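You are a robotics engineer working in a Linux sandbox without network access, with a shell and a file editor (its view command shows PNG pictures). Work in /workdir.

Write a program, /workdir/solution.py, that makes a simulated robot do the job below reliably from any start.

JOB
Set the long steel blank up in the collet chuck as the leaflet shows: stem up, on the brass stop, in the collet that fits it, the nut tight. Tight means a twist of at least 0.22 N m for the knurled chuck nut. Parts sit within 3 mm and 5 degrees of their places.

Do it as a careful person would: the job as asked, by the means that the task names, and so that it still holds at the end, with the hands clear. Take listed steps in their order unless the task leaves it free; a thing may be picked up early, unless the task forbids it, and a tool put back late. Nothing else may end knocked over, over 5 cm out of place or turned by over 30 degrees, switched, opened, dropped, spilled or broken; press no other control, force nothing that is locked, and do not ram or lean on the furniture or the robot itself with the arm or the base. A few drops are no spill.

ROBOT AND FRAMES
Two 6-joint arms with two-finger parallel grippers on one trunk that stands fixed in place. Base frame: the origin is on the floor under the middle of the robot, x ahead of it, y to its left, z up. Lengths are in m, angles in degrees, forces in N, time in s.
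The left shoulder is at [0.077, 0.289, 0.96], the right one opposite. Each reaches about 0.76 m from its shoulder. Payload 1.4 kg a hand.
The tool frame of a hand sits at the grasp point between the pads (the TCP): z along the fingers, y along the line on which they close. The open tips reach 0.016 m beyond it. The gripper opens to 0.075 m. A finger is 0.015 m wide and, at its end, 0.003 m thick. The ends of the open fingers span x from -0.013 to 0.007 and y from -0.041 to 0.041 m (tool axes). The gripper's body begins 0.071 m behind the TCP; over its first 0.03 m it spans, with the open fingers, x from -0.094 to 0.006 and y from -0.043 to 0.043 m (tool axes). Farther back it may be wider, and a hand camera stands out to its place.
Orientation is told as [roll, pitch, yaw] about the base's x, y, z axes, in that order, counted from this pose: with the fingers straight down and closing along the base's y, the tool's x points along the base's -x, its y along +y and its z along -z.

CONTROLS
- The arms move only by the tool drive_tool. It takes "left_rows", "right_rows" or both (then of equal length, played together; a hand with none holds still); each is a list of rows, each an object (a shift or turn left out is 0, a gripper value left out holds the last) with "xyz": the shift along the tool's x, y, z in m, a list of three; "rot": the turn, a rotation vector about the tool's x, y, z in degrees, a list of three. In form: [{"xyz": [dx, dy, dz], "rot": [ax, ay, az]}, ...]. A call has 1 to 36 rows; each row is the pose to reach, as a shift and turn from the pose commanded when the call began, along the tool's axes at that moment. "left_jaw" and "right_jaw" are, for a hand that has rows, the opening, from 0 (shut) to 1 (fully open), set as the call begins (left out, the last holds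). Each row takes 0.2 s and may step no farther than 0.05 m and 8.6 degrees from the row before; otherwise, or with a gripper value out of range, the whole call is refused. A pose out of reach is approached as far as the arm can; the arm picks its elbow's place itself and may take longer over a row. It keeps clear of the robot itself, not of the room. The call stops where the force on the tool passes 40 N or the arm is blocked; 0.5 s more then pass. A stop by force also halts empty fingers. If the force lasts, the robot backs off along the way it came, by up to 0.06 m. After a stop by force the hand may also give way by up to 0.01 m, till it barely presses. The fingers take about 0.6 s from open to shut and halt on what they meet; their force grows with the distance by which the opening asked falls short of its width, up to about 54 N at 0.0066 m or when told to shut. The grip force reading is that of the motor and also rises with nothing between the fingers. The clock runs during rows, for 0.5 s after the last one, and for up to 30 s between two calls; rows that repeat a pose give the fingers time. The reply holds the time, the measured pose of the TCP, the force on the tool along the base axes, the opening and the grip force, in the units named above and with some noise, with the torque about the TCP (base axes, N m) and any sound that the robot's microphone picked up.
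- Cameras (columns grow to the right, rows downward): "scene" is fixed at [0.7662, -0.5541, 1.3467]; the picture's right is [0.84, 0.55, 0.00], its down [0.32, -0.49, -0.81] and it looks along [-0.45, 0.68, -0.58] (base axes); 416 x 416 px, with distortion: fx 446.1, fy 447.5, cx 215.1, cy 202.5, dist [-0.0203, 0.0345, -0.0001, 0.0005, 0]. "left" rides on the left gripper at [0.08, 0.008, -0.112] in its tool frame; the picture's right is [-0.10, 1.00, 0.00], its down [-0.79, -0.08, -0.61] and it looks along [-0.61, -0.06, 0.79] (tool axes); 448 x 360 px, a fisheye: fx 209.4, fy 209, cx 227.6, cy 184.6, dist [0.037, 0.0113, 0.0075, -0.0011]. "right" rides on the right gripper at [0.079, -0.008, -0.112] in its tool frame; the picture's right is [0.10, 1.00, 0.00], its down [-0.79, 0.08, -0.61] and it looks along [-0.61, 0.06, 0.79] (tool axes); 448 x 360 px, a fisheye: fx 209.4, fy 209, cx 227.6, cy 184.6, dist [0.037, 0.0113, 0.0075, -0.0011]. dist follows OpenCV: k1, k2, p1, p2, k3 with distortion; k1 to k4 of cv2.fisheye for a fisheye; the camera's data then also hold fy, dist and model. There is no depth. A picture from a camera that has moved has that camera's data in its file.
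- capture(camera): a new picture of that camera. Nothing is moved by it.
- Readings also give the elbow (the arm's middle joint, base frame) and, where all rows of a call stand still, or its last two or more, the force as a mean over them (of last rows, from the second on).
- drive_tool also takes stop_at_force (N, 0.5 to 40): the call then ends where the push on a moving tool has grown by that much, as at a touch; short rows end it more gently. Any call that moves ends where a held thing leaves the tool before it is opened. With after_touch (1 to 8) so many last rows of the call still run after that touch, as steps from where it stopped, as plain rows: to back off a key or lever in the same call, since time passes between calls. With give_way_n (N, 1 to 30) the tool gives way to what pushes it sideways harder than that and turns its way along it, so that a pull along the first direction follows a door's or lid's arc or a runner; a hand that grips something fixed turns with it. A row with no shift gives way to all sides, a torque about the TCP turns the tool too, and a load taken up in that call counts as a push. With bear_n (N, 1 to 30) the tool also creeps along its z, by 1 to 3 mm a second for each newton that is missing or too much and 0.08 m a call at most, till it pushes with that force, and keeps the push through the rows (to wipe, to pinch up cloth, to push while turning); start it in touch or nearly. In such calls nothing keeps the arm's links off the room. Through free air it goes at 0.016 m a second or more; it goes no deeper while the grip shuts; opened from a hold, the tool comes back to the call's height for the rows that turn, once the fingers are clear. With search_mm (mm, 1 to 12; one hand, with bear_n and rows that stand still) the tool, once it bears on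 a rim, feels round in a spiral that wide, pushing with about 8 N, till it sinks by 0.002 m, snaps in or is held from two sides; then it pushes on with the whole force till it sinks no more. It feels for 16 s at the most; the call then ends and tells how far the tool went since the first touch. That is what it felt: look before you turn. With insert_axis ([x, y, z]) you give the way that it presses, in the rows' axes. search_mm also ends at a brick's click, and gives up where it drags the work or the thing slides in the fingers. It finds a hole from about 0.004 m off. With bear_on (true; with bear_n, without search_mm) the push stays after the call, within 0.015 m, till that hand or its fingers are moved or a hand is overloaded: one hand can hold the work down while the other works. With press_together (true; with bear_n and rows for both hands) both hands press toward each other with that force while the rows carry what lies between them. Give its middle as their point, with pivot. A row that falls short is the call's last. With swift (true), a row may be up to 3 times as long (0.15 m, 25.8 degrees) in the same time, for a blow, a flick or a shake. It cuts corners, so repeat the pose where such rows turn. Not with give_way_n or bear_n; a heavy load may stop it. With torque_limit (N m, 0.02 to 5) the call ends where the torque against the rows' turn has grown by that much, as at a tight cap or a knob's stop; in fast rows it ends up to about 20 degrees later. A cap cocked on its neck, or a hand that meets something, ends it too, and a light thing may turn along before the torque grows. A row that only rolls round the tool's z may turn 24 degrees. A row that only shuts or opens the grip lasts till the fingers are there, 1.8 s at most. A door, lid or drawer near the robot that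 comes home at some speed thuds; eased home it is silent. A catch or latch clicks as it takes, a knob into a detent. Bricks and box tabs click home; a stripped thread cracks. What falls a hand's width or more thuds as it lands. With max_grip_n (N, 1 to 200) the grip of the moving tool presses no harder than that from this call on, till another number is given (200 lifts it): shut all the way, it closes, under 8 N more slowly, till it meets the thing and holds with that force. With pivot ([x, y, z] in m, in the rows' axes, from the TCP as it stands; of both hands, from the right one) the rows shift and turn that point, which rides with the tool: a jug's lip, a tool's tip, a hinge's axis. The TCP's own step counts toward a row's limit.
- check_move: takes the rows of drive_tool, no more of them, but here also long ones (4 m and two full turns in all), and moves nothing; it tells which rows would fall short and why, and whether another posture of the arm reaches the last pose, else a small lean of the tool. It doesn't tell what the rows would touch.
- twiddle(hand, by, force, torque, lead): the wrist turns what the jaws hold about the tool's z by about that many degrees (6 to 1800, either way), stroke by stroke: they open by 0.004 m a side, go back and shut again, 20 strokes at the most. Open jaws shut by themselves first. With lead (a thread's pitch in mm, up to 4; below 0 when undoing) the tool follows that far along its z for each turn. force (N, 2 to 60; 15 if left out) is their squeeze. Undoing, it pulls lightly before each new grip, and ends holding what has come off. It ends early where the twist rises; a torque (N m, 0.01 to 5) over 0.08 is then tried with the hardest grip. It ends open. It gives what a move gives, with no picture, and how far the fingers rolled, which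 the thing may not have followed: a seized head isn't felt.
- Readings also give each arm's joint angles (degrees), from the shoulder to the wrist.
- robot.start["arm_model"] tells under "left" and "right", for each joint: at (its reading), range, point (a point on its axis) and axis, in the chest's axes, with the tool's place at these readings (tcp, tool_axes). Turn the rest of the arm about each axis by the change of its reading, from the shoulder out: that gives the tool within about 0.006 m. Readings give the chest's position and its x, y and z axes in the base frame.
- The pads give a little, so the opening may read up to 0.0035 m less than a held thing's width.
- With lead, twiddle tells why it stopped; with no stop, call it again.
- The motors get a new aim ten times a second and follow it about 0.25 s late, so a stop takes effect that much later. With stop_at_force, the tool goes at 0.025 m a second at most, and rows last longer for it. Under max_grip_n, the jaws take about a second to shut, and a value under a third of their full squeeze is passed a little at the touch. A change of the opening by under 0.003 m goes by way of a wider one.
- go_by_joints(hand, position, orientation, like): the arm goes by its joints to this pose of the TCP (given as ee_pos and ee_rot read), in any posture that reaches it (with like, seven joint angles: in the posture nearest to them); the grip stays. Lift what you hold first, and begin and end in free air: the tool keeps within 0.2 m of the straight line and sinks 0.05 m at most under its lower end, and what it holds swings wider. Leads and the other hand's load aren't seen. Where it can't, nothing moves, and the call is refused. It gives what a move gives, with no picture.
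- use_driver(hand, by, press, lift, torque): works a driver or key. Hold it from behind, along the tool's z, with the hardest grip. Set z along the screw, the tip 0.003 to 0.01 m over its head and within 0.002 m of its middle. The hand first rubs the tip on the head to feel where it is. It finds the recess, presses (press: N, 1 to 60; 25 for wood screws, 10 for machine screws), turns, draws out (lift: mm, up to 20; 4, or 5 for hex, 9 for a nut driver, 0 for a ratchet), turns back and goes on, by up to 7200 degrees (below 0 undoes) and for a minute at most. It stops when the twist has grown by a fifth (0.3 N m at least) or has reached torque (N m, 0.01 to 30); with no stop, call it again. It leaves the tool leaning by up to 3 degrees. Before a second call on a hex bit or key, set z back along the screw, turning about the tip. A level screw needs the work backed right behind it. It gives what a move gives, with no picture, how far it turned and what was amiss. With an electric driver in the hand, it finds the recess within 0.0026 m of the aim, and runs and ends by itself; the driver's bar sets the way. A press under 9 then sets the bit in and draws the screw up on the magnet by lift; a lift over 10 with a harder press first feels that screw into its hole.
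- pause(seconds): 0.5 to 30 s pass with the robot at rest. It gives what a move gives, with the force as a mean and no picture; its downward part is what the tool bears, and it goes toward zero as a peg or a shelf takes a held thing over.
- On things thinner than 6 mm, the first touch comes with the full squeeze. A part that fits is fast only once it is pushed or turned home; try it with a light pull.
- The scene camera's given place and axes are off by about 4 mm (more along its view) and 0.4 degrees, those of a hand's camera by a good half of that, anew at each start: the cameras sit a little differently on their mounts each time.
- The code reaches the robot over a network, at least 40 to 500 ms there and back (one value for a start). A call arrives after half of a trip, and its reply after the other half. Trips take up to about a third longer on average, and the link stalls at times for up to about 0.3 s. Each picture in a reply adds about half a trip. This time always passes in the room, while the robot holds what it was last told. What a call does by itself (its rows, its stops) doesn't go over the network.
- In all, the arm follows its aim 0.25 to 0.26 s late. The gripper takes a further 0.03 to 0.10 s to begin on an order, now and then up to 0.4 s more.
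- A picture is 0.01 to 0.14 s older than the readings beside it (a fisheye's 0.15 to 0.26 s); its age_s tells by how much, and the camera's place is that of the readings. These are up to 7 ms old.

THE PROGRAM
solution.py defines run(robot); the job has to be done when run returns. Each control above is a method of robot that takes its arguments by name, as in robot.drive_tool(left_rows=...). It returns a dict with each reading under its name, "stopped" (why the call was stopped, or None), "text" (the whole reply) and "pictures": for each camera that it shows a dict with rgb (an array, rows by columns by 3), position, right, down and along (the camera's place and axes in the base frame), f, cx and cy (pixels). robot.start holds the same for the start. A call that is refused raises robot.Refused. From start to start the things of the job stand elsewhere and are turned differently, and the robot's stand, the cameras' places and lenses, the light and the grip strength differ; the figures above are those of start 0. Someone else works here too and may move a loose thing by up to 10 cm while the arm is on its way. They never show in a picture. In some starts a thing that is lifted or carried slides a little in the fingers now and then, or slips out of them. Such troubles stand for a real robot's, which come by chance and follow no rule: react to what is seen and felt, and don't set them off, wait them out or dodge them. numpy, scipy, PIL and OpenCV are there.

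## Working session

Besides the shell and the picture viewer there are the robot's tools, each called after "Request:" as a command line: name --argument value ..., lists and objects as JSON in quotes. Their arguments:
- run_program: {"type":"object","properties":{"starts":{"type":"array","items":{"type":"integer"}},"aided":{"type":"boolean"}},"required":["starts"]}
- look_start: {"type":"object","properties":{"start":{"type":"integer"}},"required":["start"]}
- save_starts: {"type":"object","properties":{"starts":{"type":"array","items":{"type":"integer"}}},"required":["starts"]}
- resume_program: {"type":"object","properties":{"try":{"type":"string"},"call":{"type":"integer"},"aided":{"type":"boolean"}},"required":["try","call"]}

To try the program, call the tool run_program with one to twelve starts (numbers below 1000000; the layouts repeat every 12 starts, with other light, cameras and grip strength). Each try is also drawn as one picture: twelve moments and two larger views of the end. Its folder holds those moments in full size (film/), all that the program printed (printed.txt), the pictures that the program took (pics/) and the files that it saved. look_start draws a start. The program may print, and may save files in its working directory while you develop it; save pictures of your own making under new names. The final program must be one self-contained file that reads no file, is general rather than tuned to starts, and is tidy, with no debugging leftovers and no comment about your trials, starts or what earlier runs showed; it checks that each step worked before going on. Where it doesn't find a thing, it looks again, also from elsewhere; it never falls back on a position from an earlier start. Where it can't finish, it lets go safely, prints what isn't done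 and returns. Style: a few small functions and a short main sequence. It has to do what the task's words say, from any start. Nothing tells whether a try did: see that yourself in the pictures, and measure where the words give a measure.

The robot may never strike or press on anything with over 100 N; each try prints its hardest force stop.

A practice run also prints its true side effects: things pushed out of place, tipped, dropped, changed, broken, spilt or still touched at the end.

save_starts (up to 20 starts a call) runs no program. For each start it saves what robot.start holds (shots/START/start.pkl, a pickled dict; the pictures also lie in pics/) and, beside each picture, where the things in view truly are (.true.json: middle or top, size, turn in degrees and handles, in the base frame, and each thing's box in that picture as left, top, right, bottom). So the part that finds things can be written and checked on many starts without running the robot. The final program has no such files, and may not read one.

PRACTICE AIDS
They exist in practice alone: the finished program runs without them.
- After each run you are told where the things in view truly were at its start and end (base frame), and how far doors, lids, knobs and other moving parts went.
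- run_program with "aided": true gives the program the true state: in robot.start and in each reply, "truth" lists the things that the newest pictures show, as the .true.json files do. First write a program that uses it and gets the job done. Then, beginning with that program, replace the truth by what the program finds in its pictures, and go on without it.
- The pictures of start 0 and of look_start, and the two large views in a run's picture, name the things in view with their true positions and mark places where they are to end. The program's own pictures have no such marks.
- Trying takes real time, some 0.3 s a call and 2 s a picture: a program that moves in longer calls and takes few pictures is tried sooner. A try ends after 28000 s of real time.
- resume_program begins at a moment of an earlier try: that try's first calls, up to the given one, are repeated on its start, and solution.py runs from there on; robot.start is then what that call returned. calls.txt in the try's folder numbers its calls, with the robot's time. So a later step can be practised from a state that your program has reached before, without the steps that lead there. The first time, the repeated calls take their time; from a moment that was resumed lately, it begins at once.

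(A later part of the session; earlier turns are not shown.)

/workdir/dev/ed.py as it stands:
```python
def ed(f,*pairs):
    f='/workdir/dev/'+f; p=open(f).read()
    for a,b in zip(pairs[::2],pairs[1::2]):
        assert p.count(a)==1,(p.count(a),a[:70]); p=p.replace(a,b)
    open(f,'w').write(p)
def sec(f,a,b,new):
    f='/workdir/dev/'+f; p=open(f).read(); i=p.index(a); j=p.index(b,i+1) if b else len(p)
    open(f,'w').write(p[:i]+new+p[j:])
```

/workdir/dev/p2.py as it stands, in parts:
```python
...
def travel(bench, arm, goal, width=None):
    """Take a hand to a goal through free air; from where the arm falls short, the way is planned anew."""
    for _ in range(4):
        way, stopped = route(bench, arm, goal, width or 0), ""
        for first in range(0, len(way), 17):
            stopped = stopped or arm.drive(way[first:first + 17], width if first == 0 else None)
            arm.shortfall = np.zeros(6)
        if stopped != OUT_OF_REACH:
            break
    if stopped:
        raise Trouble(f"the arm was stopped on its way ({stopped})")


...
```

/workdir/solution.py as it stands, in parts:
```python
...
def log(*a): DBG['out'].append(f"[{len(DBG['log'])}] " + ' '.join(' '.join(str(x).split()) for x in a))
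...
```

```bash
cd /workdir/dev; python3 - <<'E'
from ed import *
ed('p2.py','''            arm.shortfall = np.zeros(6)
''','''            arm.shortfall = np.zeros(6)  # in free air the hand bears on nothing
''')
E
python3 final.py; mkdir -p bak047; cp p?.py ../solution.py bak047; grep -c "log(" ../solution.py
```

```text
undefined set()
unused set()
unused attrs set()
1509 lines; over 120: 0 max 120
2
```

Request:
run_program --starts '[600,601,602,603,604,605,606,607,608,609,610,611]'

```text
start 600: the program ran to its end; ended at 623 s after 349 calls; force stops 0; side effects: none; picture: runs/047_start600/film.png
truly, at the start (base frame, m): depth stop middle [0.583, -0.093, 0.735], turned 144.0 degrees; red-ringed collet middle [0.455, 0.123, 0.738], turned -141.0 degrees; long steel blank middle [0.579, -0.004, 0.772], turned -38.0 degrees; knurled chuck nut middle [0.489, 0.046, 0.733], turned 11.0 degrees; yellow-ringed collet middle [0.277, 0.117, 0.748], turned -45.0 degrees; blue-ringed collet middle [0.364, 0.204, 0.748], turned -45.0 degrees; collet board middle [0.32, 0.16, 0.729], turned -45.0 degrees; collet chuck leaflet middle [0.606, 0.169, 0.867], turned -42.0 degrees; chuck parts board middle [0.538, -0.055, 0.732], turned -38.0 degrees; round nozzle middle [0.574, -0.185, 0.746], turned -45.0 degrees; coolant valve fitting middle [0.634, -0.125, 0.759], turned -45.0 degrees; two-way branch middle [0.625, -0.236, 0.752], turned -45.0 degrees; hose board middle [0.631, -0.179, 0.73], turned -45.0 degrees; short hose piece middle [0.689, -0.173, 0.751], turned -45.0 degrees
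truly, at the end (base frame, m): long steel blank middle [0.395, 0.009, 0.812], turned -31.0 degrees; knurled chuck nut middle [0.395, 0.009, 0.796], turned -119.0 degrees; blue-ringed collet middle [0.364, 0.204, 0.748], turned -45.0 degrees; yellow-ringed collet middle [0.277, 0.117, 0.748], turned -45.0 degrees; collet board middle [0.32, 0.16, 0.729], turned -45.0 degrees
the stop slipped out of the fingers
the stop slipped out of the fingers
The nut went down by 4.4 mm and bore 0.46 N m.

start 601: the program ran to its end; ended at 553 s after 316 calls; force stops 0; side effects: none; picture: runs/047_start601/film.png
truly, at the start (base frame, m): depth stop middle [0.46, 0.155, 0.735], turned 83.0 degrees; red-ringed collet middle [0.499, 0.024, 0.738], turned 103.0 degrees; long steel blank middle [0.602, -0.036, 0.772], turned -47.0 degrees; knurled chuck nut middle [0.577, 0.071, 0.733], turned -178.0 degrees; yellow-ringed collet middle [0.277, 0.117, 0.748], turned -45.0 degrees; blue-ringed collet middle [0.364, 0.204, 0.748], turned -45.0 degrees; collet board middle [0.32, 0.16, 0.729], turned -45.0 degrees; collet chuck leaflet middle [0.601, 0.215, 0.867], turned -45.0 degrees; chuck parts board middle [0.554, -0.081, 0.732], turned -47.0 degrees; round nozzle middle [0.574, -0.185, 0.746], turned -45.0 degrees
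truly, at the end (base frame, m): long steel blank middle [0.396, 0.009, 0.812], turned -27.0 degrees; knurled chuck nut middle [0.395, 0.009, 0.797], turned 135.0 degrees; blue-ringed collet middle [0.364, 0.204, 0.748], turned -45.0 degrees; yellow-ringed collet middle [0.277, 0.117, 0.748], turned -45.0 degrees; collet board middle [0.32, 0.16, 0.729], turned -45.0 degrees
the stop is not where it was
the stop slipped out of the fingers
the nut slipped out of the fingers
The nut went down by 4.1 mm and bore 0.64 N m.

start 602: the program ran to its end; ended at 641 s after 318 calls; force stops 0; side effects: none; picture: runs/047_start602/film.png
truly, at the start (base frame, m): depth stop middle [0.395, -0.088, 0.735], turned -100.0 degrees; red-ringed collet middle [0.499, -0.007, 0.738], turned -52.0 degrees; long steel blank middle [0.622, 0.001, 0.772], turned -41.0 degrees; knurled chuck nut middle [0.488, 0.143, 0.733], turned -172.0 degrees; yellow-ringed collet middle [0.277, 0.117, 0.748], turned -45.0 degrees; blue-ringed collet middle [0.364, 0.204, 0.748], turned -45.0 degrees; collet board middle [0.32, 0.16, 0.729], turned -45.0 degrees; round nozzle middle [0.574, -0.185, 0.746], turned -45.0 degrees; collet chuck leaflet middle [0.606, 0.218, 0.867], turned -46.0 degrees; chuck parts board middle [0.578, -0.049, 0.732], turned -41.0 degrees; coolant valve fitting middle [0.634, -0.125, 0.759], turned -45.0 degrees; two-way branch middle [0.625, -0.236, 0.752], turned -45.0 degrees; hose board middle [0.631, -0.179, 0.73], turned -45.0 degrees; short hose piece middle [0.689, -0.173, 0.751], turned -45.0 degrees
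truly, at the end (base frame, m): long steel blank middle [0.396, 0.009, 0.812], turned -61.0 degrees; knurled chuck nut middle [0.395, 0.009, 0.796], turned 157.0 degrees; blue-ringed collet middle [0.364, 0.204, 0.748], turned -45.0 degrees; yellow-ringed collet middle [0.277, 0.117, 0.748], turned -45.0 degrees; collet board middle [0.32, 0.16, 0.729], turned -45.0 degrees
the stop slipped out of the fingers
The nut went down by 4.3 mm and bore 0.56 N m.

start 603: the program ran to its end; ended at 581 s after 313 calls; force stops 0; side effects: none; picture: runs/047_start603/film.png
truly, at the start (base frame, m): depth stop middle [0.69, -0.039, 0.735], turned 109.0 degrees; red-ringed collet middle [0.408, 0.145, 0.738], turned -157.0 degrees; long steel blank middle [0.593, -0.019, 0.772], turned -45.0 degrees; knurled chuck nut middle [0.503, 0.086, 0.733], turned 49.0 degrees; yellow-ringed collet middle [0.277, 0.117, 0.748], turned -45.0 degrees; blue-ringed collet middle [0.364, 0.204, 0.748], turned -45.0 degrees; collet board middle [0.32, 0.16, 0.729], turned -45.0 degrees; chuck parts board middle [0.547, -0.066, 0.732], turned -45.0 degrees; round nozzle middle [0.574, -0.185, 0.746], turned -45.0 degrees; collet chuck leaflet middle [0.608, 0.178, 0.867], turned -47.0 degrees; coolant valve fitting middle [0.634, -0.125, 0.759], turned -45.0 degrees; two-way branch middle [0.625, -0.236, 0.752], turned -45.0 degrees; hose board middle [0.631, -0.179, 0.73], turned -45.0 degrees; short hose piece middle [0.689, -0.173, 0.751], turned -45.0 degrees
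truly, at the end (base frame, m): long steel blank middle [0.396, 0.009, 0.812], turned -55.0 degrees; knurled chuck nut middle [0.395, 0.009, 0.797], turned 169.0 degrees; blue-ringed collet middle [0.364, 0.204, 0.748], turned -45.0 degrees; collet board middle [0.32, 0.16, 0.729], turned -45.0 degrees; yellow-ringed collet middle [0.277, 0.117, 0.748], turned -45.0 degrees
the nut is not where it was
The nut went down by 4.1 mm and bore 0.52 N m.

start 604: the program ran to its end; ended at 519 s after 300 calls; force stops 0; side effects: none; picture: runs/047_start604/film.png
truly, at the start (base frame, m): depth stop middle [0.571, 0.103, 0.735], turned 8.0 degrees; red-ringed collet middle [0.568, 0.183, 0.738], turned 120.0 degrees; long steel blank middle [0.624, -0.027, 0.772], turned -106.0 degrees; knurled chuck nut middle [0.433, 0.183, 0.738], turned 116.0 degrees; yellow-ringed collet middle [0.478, 0.287, 0.748], turned -90.0 degrees; collet board middle [0.54, 0.287, 0.729], turned -90.0 degrees; round nozzle middle [0.475, -0.137, 0.746], turned -90.0 degrees; blue-ringed collet middle [0.602, 0.287, 0.748], turned -90.0 degrees; two-way branch middle [0.475, -0.209, 0.752], turned -90.0 degrees; coolant valve fitting middle [0.56, -0.137, 0.759], turned -90.0 degrees; hose board middle [0.52, -0.173, 0.73], turned -90.0 degrees; chuck parts board middle [0.561, -0.009, 0.732], turned -106.0 degrees; short hose piece middle [0.565, -0.209, 0.751], turned -90.0 degrees
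truly, at the end (base frame, m): long steel blank middle [0.486, 0.127, 0.812], turned -96.0 degrees; knurled chuck nut middle [0.486, 0.127, 0.796], turned 49.0 degrees; yellow-ringed collet middle [0.478, 0.287, 0.748], turned -90.0 degrees; two-way branch middle [0.475, -0.209, 0.752], turned -90.0 degrees
The nut went down by 5.0 mm and bore 0.40 N m.

start 605: the program ran to its end; ended at 650 s after 310 calls; force stops 0; side effects: none; picture: runs/047_start605/film.png
truly, at the start (base frame, m): depth stop middle [0.447, -0.056, 0.735], turned -14.0 degrees; red-ringed collet middle [0.407, 0.113, 0.738], turned -1.0 degrees; long steel blank middle [0.575, -0.02, 0.772], turned -41.0 degrees; knurled chuck nut middle [0.469, 0.085, 0.733], turned 123.0 degrees; blue-ringed collet middle [0.364, 0.204, 0.748], turned -45.0 degrees; yellow-ringed collet middle [0.277, 0.117, 0.748], turned -45.0 degrees; collet board middle [0.32, 0.16, 0.729], turned -45.0 degrees; collet chuck leaflet middle [0.623, 0.191, 0.867], turned -45.0 degrees; chuck parts board middle [0.532, -0.071, 0.732], turned -41.0 degrees; round nozzle middle [0.574, -0.185, 0.746], turned -45.0 degrees; coolant valve fitting middle [0.634, -0.125, 0.759], turned -45.0 degrees; two-way branch middle [0.625, -0.236, 0.752], turned -45.0 degrees; hose board middle [0.631, -0.179, 0.73], turned -45.0 degrees; short hose piece middle [0.689, -0.173, 0.751], turned -45.0 degrees
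truly, at the end (base frame, m): depth stop middle [0.487, -0.052, 0.728], turned -33.0 degrees; red-ringed collet middle [0.407, 0.113, 0.738], turned -1.0 degrees; long steel blank middle [0.577, -0.019, 0.772], turned -41.0 degrees; knurled chuck nut middle [0.469, 0.085, 0.733], turned 123.0 degrees; blue-ringed collet middle [0.364, 0.204, 0.748], turned -45.0 degrees; yellow-ringed collet middle [0.277, 0.117, 0.748], turned -45.0 degrees; collet board middle [0.32, 0.16, 0.729], turned -45.0 degrees
the stop slipped out of the fingers
the fingers did not get the stop
the fingers did not get the stop
the fingers did not get the stop
the fingers did not get the stop
the fingers did not get the stop
the fingers did not get the stop
the fingers did not get the stop
the fingers did not get the stop
Stopped, since the stop could not be brought to the chuck. Not done: the stop is not on the chuck, the collet is not on the chuck, the blank is not on the chuck, the nut is not on the chuck, the nut is not tight.

start 606: the program ran to its end; ended at 493 s after 231 calls; force stops 0; side effects: none; picture: runs/047_start606/film.png
truly, at the start (base frame, m): depth stop middle [0.423, 0.444, 0.735], turned 109.0 degrees; red-ringed collet middle [0.427, 0.238, 0.738], turned -17.0 degrees; long steel blank middle [0.573, 0.371, 0.772], turned -38.0 degrees; knurled chuck nut middle [0.266, 0.356, 0.733], turned -51.0 degrees; yellow-ringed collet middle [0.241, 0.435, 0.748], turned -45.0 degrees; blue-ringed collet middle [0.329, 0.522, 0.748], turned -45.0 degrees; collet board middle [0.285, 0.479, 0.729], turned -45.0 degrees; collet chuck leaflet middle [0.565, 0.533, 0.867], turned -45.0 degrees; chuck parts board middle [0.533, 0.318,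 0.732], turned -38.0 degrees; coolant valve fitting middle [0.599, 0.193, 0.759], turned -45.0 degrees; round nozzle middle [0.539, 0.133, 0.746], turned -45.0 degrees; two-way branch middle [0.59, 0.082, 0.752], turned -45.0 degrees; hose board middle [0.596, 0.139, 0.73], turned -45.0 degrees; short hose piece middle [0.653, 0.146, 0.751], turned -45.0 degrees
truly, at the end (base frame, m): long steel blank middle [0.36, 0.327, 0.812], turned 35.0 degrees; knurled chuck nut middle [0.36, 0.327, 0.796], turned 105.0 degrees; yellow-ringed collet middle [0.241, 0.435, 0.748], turned -45.0 degrees; collet board middle [0.285, 0.479, 0.729], turned -45.0 degrees; blue-ringed collet middle [0.329, 0.522, 0.748], turned -45.0 degrees; collet chuck leaflet middle [0.565, 0.533, 0.867], turned -45.0 degrees; chuck parts board middle [0.533, 0.318, 0.732], turned -38.0 degrees
The nut went down by 4.4 mm and bore 0.44 N m.

start 607: the program ran to its end; ended at 525 s after 258 calls; force stops 0; side effects: none; picture: runs/047_start607/film.png
truly, at the start (base frame, m): depth stop middle [0.373, -0.068, 0.735], turned -21.0 degrees; red-ringed collet middle [0.425, 0.209, 0.738], turned -24.0 degrees; long steel blank middle [0.599, -0.009, 0.772], turned -50.0 degrees; knurled chuck nut middle [0.473, 0.155, 0.733], turned -70.0 degrees; yellow-ringed collet middle [0.277, 0.117, 0.748], turned -45.0 degrees; blue-ringed collet middle [0.364, 0.204, 0.748], turned -45.0 degrees; collet board middle [0.32, 0.16, 0.729], turned -45.0 degrees; chuck parts board middle [0.548, -0.052, 0.732], turned -50.0 degrees; collet chuck leaflet middle [0.609, 0.198, 0.867], turned -46.0 degrees; round nozzle middle [0.574, -0.185, 0.746], turned -45.0 degrees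; coolant valve fitting middle [0.634, -0.125, 0.759], turned -45.0 degrees; two-way branch middle [0.625, -0.236, 0.752], turned -45.0 degrees; hose board middle [0.631, -0.179, 0.73], turned -45.0 degrees; short hose piece middle [0.689, -0.173, 0.751], turned -45.0 degrees
truly, at the end (base frame, m): long steel blank middle [0.395, 0.009, 0.812], turned -40.0 degrees; knurled chuck nut middle [0.395, 0.009, 0.797], turned -86.0 degrees; blue-ringed collet middle [0.364, 0.204, 0.748], turned -45.0 degrees; collet board middle [0.32, 0.16, 0.729], turned -45.0 degrees; yellow-ringed collet middle [0.277, 0.117, 0.748], turned -45.0 degrees
The nut went down by 3.9 mm and bore 0.59 N m.

start 608: the program ran to its end; ended at 535 s after 291 calls; force stops 0; side effects: none; picture: runs/047_start608/film.png
truly, at the start (base frame, m): depth stop middle [0.338, 0.073, 0.735], turned 33.0 degrees; red-ringed collet middle [0.634, 0.027, 0.738], turned -115.0 degrees; long steel blank middle [0.563, -0.018, 0.772], turned -48.0 degrees; knurled chuck nut middle [0.506, 0.132, 0.733], turned 42.0 degrees; blue-ringed collet middle [0.364, 0.204, 0.748], turned -45.0 degrees; yellow-ringed collet middle [0.276, 0.117, 0.748], turned -45.0 degrees; collet board middle [0.32, 0.161, 0.729], turned -45.0 degrees; collet chuck leaflet middle [0.601, 0.215, 0.867], turned -45.0 degrees; chuck parts board middle [0.514, -0.062, 0.732], turned -48.0 degrees; round nozzle middle [0.574, -0.185, 0.746], turned -45.0 degrees; coolant valve fitting middle [0.634, -0.125, 0.759], turned -45.0 degrees; two-way branch middle [0.625, -0.236, 0.752], turned -45.0 degrees; hose board middle [0.631, -0.179, 0.73], turned -45.0 degrees; short hose piece middle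 [0.689, -0.173, 0.751], turned -45.0 degrees
truly, at the end (base frame, m): long steel blank middle [0.396, 0.009, 0.812], turned -38.0 degrees; knurled chuck nut middle [0.395, 0.009, 0.797], turned 16.0 degrees; blue-ringed collet middle [0.364, 0.204, 0.748], turned -45.0 degrees; collet board middle [0.32, 0.161, 0.729], turned -45.0 degrees; yellow-ringed collet middle [0.276, 0.117, 0.748], turned -45.0 degrees
the stop is not where it was
The nut went down by 4.7 mm and bore 0.63 N m.

start 609: the program ran to its end; ended at 578 s after 315 calls; force stops 0; side effects: none; picture: runs/047_start609/film.png
truly, at the start (base frame, m): depth stop middle [0.494, 0.047, 0.735], turned -75.0 degrees; red-ringed collet middle [0.395, 0.13, 0.738], turned 58.0 degrees; long steel blank middle [0.587, 0.039, 0.772], turned -43.0 degrees; knurled chuck nut middle [0.685, -0.032, 0.733], turned 93.0 degrees; blue-ringed collet middle [0.364, 0.204, 0.748], turned -45.0 degrees; yellow-ringed collet middle [0.276, 0.117, 0.748], turned -45.0 degrees; collet board middle [0.32, 0.161, 0.729], turned -45.0 degrees; collet chuck leaflet middle [0.598, 0.213, 0.867], turned -44.0 degrees; chuck parts board middle [0.542, -0.01, 0.732], turned -43.0 degrees; round nozzle middle [0.574, -0.185, 0.746], turned -45.0 degrees; coolant valve fitting middle [0.634, -0.125, 0.759], turned -45.0 degrees
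truly, at the end (base frame, m): red-ringed collet middle [0.395, 0.009, 0.788], turned -29.0 degrees; long steel blank middle [0.395, 0.009, 0.812], turned -61.0 degrees; knurled chuck nut middle [0.395, 0.009, 0.796], turned 27.0 degrees; blue-ringed collet middle [0.364, 0.204, 0.748], turned -45.0 degrees; yellow-ringed collet middle [0.276, 0.117, 0.748], turned -45.0 degrees; collet board middle [0.32, 0.161, 0.729], turned -45.0 degrees
the stop is not where it was
the stop slipped out of the fingers
The nut went down by 4.0 mm and bore 0.48 N m.

start 610: the program ran to its end; ended at 487 s after 258 calls; force stops 0; side effects: none; picture: runs/047_start610/film.png
truly, at the start (base frame, m): depth stop middle [0.43, 0.167, 0.735], turned -132.0 degrees; red-ringed collet middle [0.479, 0.205, 0.738], turned -130.0 degrees; long steel blank middle [0.563, 0.055, 0.772], turned -25.0 degrees; knurled chuck nut middle [0.679, -0.024, 0.733], turned -113.0 degrees; blue-ringed collet middle [0.364, 0.204, 0.748], turned -45.0 degrees; yellow-ringed collet middle [0.277, 0.117, 0.748], turned -45.0 degrees; collet board middle [0.32, 0.16, 0.729], turned -45.0 degrees; collet chuck leaflet middle [0.601, 0.215, 0.867], turned -45.0 degrees; chuck parts board middle [0.535, -0.004, 0.732], turned -25.0 degrees; round nozzle middle [0.574, -0.185, 0.746], turned -45.0 degrees; coolant valve fitting middle [0.634, -0.125, 0.759], turned -45.0 degrees; two-way branch middle [0.625, -0.236, 0.752], turned -45.0 degrees
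truly, at the end (base frame, m): red-ringed collet middle [0.396, 0.009, 0.788], turned -178.0 degrees; long steel blank middle [0.395, 0.009, 0.812], turned -42.0 degrees; knurled chuck nut middle [0.395, 0.009, 0.796], turned 179.0 degrees; blue-ringed collet middle [0.364, 0.204, 0.748], turned -45.0 degrees; collet board middle [0.32, 0.16, 0.729], turned -45.0 degrees; yellow-ringed collet middle [0.277, 0.117, 0.748], turned -45.0 degrees
The nut went down by 6.4 mm and bore 0.43 N m.

start 611: the program ran to its end; ended at 550 s after 279 calls; force stops 0; side effects: none; picture: runs/047_start611/film.png
truly, at the start (base frame, m): depth stop middle [0.487, 0.136, 0.735], turned -63.0 degrees; red-ringed collet middle [0.561, 0.156, 0.738], turned -172.0 degrees; long steel blank middle [0.654, -0.087, 0.772], turned -84.0 degrees; knurled chuck nut middle [0.604, 0.038, 0.733], turned -17.0 degrees; yellow-ringed collet middle [0.478, 0.237, 0.748], turned -90.0 degrees; collet board middle [0.54, 0.237, 0.729], turned -90.0 degrees; blue-ringed collet middle [0.602, 0.237, 0.748], turned -90.0 degrees; round nozzle middle [0.475, -0.187, 0.746], turned -90.0 degrees; two-way branch middle [0.475, -0.259, 0.752], turned -90.0 degrees; coolant valve fitting middle [0.56, -0.187, 0.759], turned -90.0 degrees; hose board middle [0.52, -0.223, 0.73], turned -90.0 degrees; chuck parts board middle [0.588, -0.094, 0.732], turned -84.0 degrees; short hose piece middle [0.565, -0.259, 0.751], turned -90.0 degrees; collet chuck leaflet middle [0.776, 0.072, 0.867], turned -90.0 degrees
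truly, at the end (base frame, m): long steel blank middle [0.485, 0.077, 0.812], turned -73.0 degrees; knurled chuck nut middle [0.486, 0.077, 0.796], turned 126.0 degrees; two-way branch middle [0.475, -0.259, 0.752], turned -90.0 degrees; yellow-ringed collet middle [0.478, 0.237, 0.748], turned -90.0 degrees; round nozzle middle [0.475, -0.187, 0.746], turned -90.0 degrees
The nut went down by 4.6 mm and bore 0.36 N m.
```

```bash
cd /workdir; ls runs/047_start605 runs/047_start605/pics | head -100; cat runs/047_start605/printed.txt; cmp solution.py dev/bak047/solution.py && echo same
```

```text
runs/047_start605:
calls.txt
film
film.png
pics
printed.txt
solution.py

runs/047_start605/pics:
000_left.json
000_left.png
000_right.json
000_right.png
000_scene.json
000_scene.png
007_scene.json
007_scene.png
012_left.json
012_left.png
016_left.json
016_left.png
020_left.json
020_left.png
024_left.json
024_left.png
029_left.json
029_left.png
034_left.json
034_left.png
038_left.json
038_left.png
043_left.json
043_left.png
055_right.json
055_right.png
059_right.json
059_right.png
063_right.json
063_right.png
068_right.json
068_right.png
073_right.json
073_right.png
077_right.json
077_right.png
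081_right.json
081_right.png
084_right.json
084_right.png
088_right.json
088_right.png
091_right.json
091_right.png
095_right.json
095_right.png
102_right.json
102_right.png
107_right.json
107_right.png
110_right.json
110_right.png
115_right.json
115_right.png
119_right.json
119_right.png
122_right.json
122_right.png
125_right.json
125_right.png
129_right.json
129_right.png
132_right.json
132_right.png
136_right.json
136_right.png
140_right.json
140_right.png
144_right.json
144_right.png
147_right.json
147_right.png
152_right.json
152_right.png
155_right.json
155_right.png
158_right.json
158_right.png
162_right.json
162_right.png
165_right.json
165_right.png
168_right.json
168_right.png
173_right.json
173_right.png
176_right.json
176_right.png
179_right.json
179_right.png
184_right.json
the stop slipped out of the fingers
the fingers did not get the stop
the fingers did not get the stop
the fingers did not get the stop
the fingers did not get the stop
the fingers did not get the stop
the fingers did not get the stop
the fingers did not get the stop
the fingers did not get the stop
Stopped, since the stop could not be brought to the chuck. Not done: the stop is not on the chuck, the collet is not on the chuck, the blank is not on the chuck, the nut is not on the chuck, the nut is not tight.
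same
```

View /workdir/runs/047_start605/film.png

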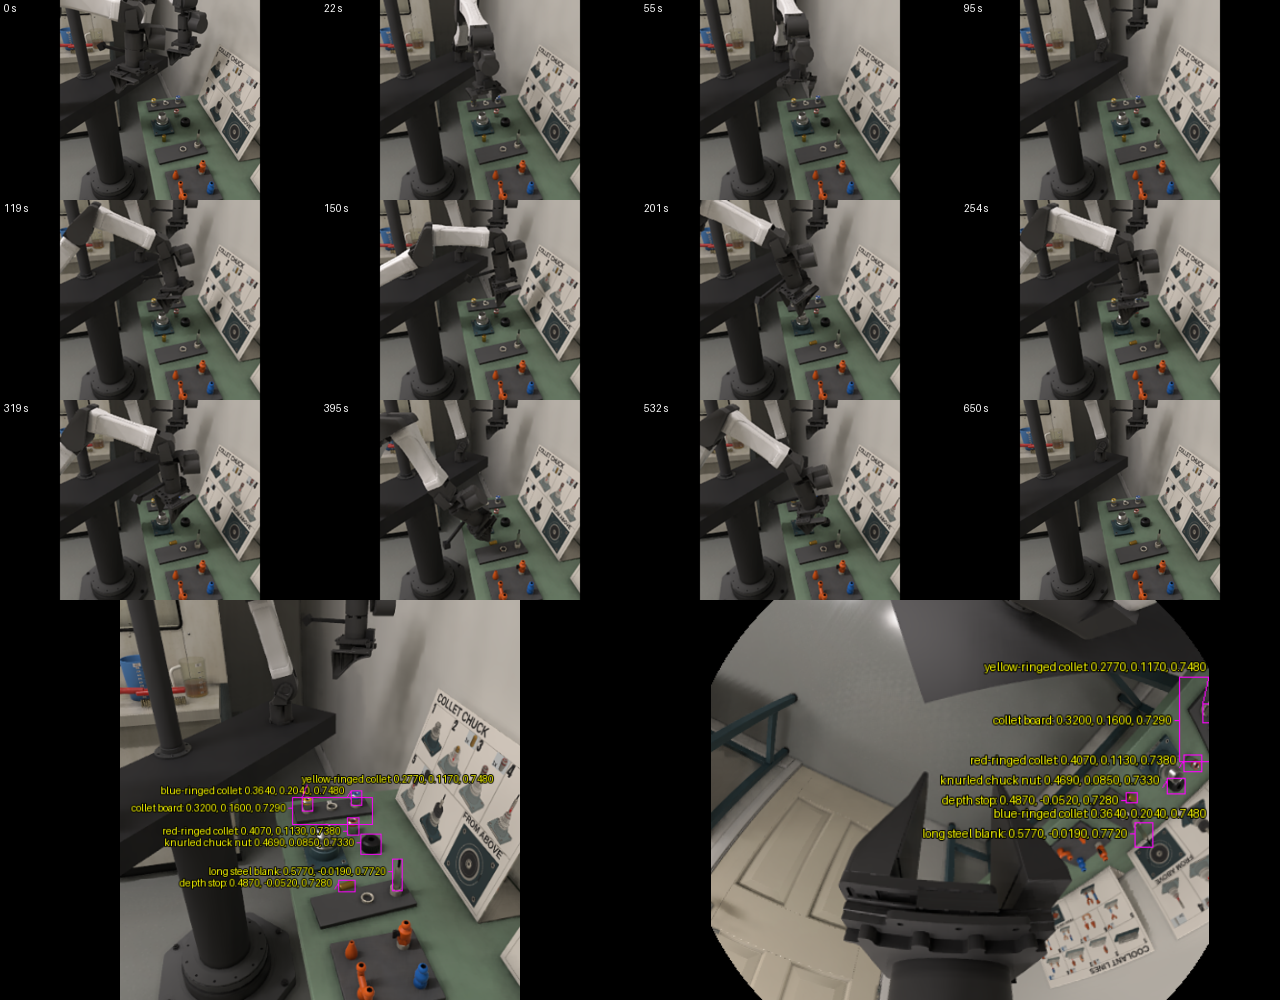

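```bash
cd /workdir; ls runs/047_start605/pics/*.png | wc -l; ls runs/047_start605/pics/*.png | tail -70 | xargs -n1 basename | tr '\n' ' '; echo; wc -l runs/047_start605/calls.txt; tail -150 runs/047_start605/calls.txt | cut -c1-140 | head -70
```

```text
94
107_right.png 110_right.png 115_right.png 119_right.png 122_right.png 125_right.png 129_right.png 132_right.png 136_right.png 140_right.png 144_right.png 147_right.png 152_right.png 155_right.png 158_right.png 162_right.png 165_right.png 168_right.png 173_right.png 176_right.png 179_right.png 184_right.png 188_right.png 191_right.png 194_right.png 197_right.png 201_right.png 205_right.png 208_right.png 212_right.png 216_right.png 220_right.png 223_right.png 226_right.png 229_right.png 232_right.png 237_right.png 240_right.png 243_right.png 248_right.png 251_right.png 254_right.png 257_right.png 260_right.png 264_right.png 268_right.png 271_right.png 274_right.png 279_right.png 282_right.png 285_right.png 288_right.png 292_right.png 297_right.png 300_right.png 303_right.png 308_right.png 311_right.png 314_right.png 317_right.png 320_right.png 323_right.png 328_right.png 331_right.png 334_right.png 338_right.png 341_right.png 345_right.png 348_right.png 351_right.png 
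310 runs/047_start605/calls.txt
161 348.5 s drive_tool
162 350.0 s pause
163 350.5 s capture
164 353.4 s drive_tool
165 355.0 s pause
166 355.4 s capture
167 360.4 s drive_tool
168 364.8 s drive_tool
169 366.2 s pause
170 366.8 s capture
171 369.6 s drive_tool
172 371.1 s pause
173 371.6 s capture
174 374.4 s drive_tool
175 375.8 s pause
176 376.3 s capture
177 387.0 s drive_tool
178 389.1 s drive_tool
179 390.5 s pause
180 391.0 s capture
181 393.2 s drive_tool
182 394.7 s pause
183 395.2 s capture
184 397.9 s drive_tool
185 399.5 s pause
186 400.1 s capture
187 402.2 s drive_tool
188 403.7 s pause
189 404.2 s capture
190 406.3 s drive_tool
191 407.8 s pause
192 408.3 s capture
193 411.3 s drive_tool
194 412.7 s pause
195 413.2 s capture
196 418.3 s drive_tool
197 422.8 s drive_tool
198 424.3 s pause
199 424.7 s capture
200 427.9 s drive_tool
201 429.3 s pause
202 429.8 s capture
203 432.6 s drive_tool
204 434.0 s pause
205 434.6 s capture
206 445.3 s drive_tool
207 447.3 s drive_tool
208 448.8 s pause
209 449.3 s capture
210 451.5 s drive_tool
211 453.1 s pause
212 453.6 s capture
213 456.3 s drive_tool
214 457.8 s pause
215 458.3 s capture
216 460.4 s drive_tool
217 462.0 s pause
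218 462.5 s capture
219 464.9 s drive_tool
220 466.5 s pause
221 467.0 s capture
222 469.9 s drive_tool
223 471.5 s pause
224 472.0 s capture
225 477.0 s drive_tool
226 481.4 s drive_tool
227 483.0 s pause
228 483.5 s capture
229 486.3 s drive_tool
230 487.8 s pause
```

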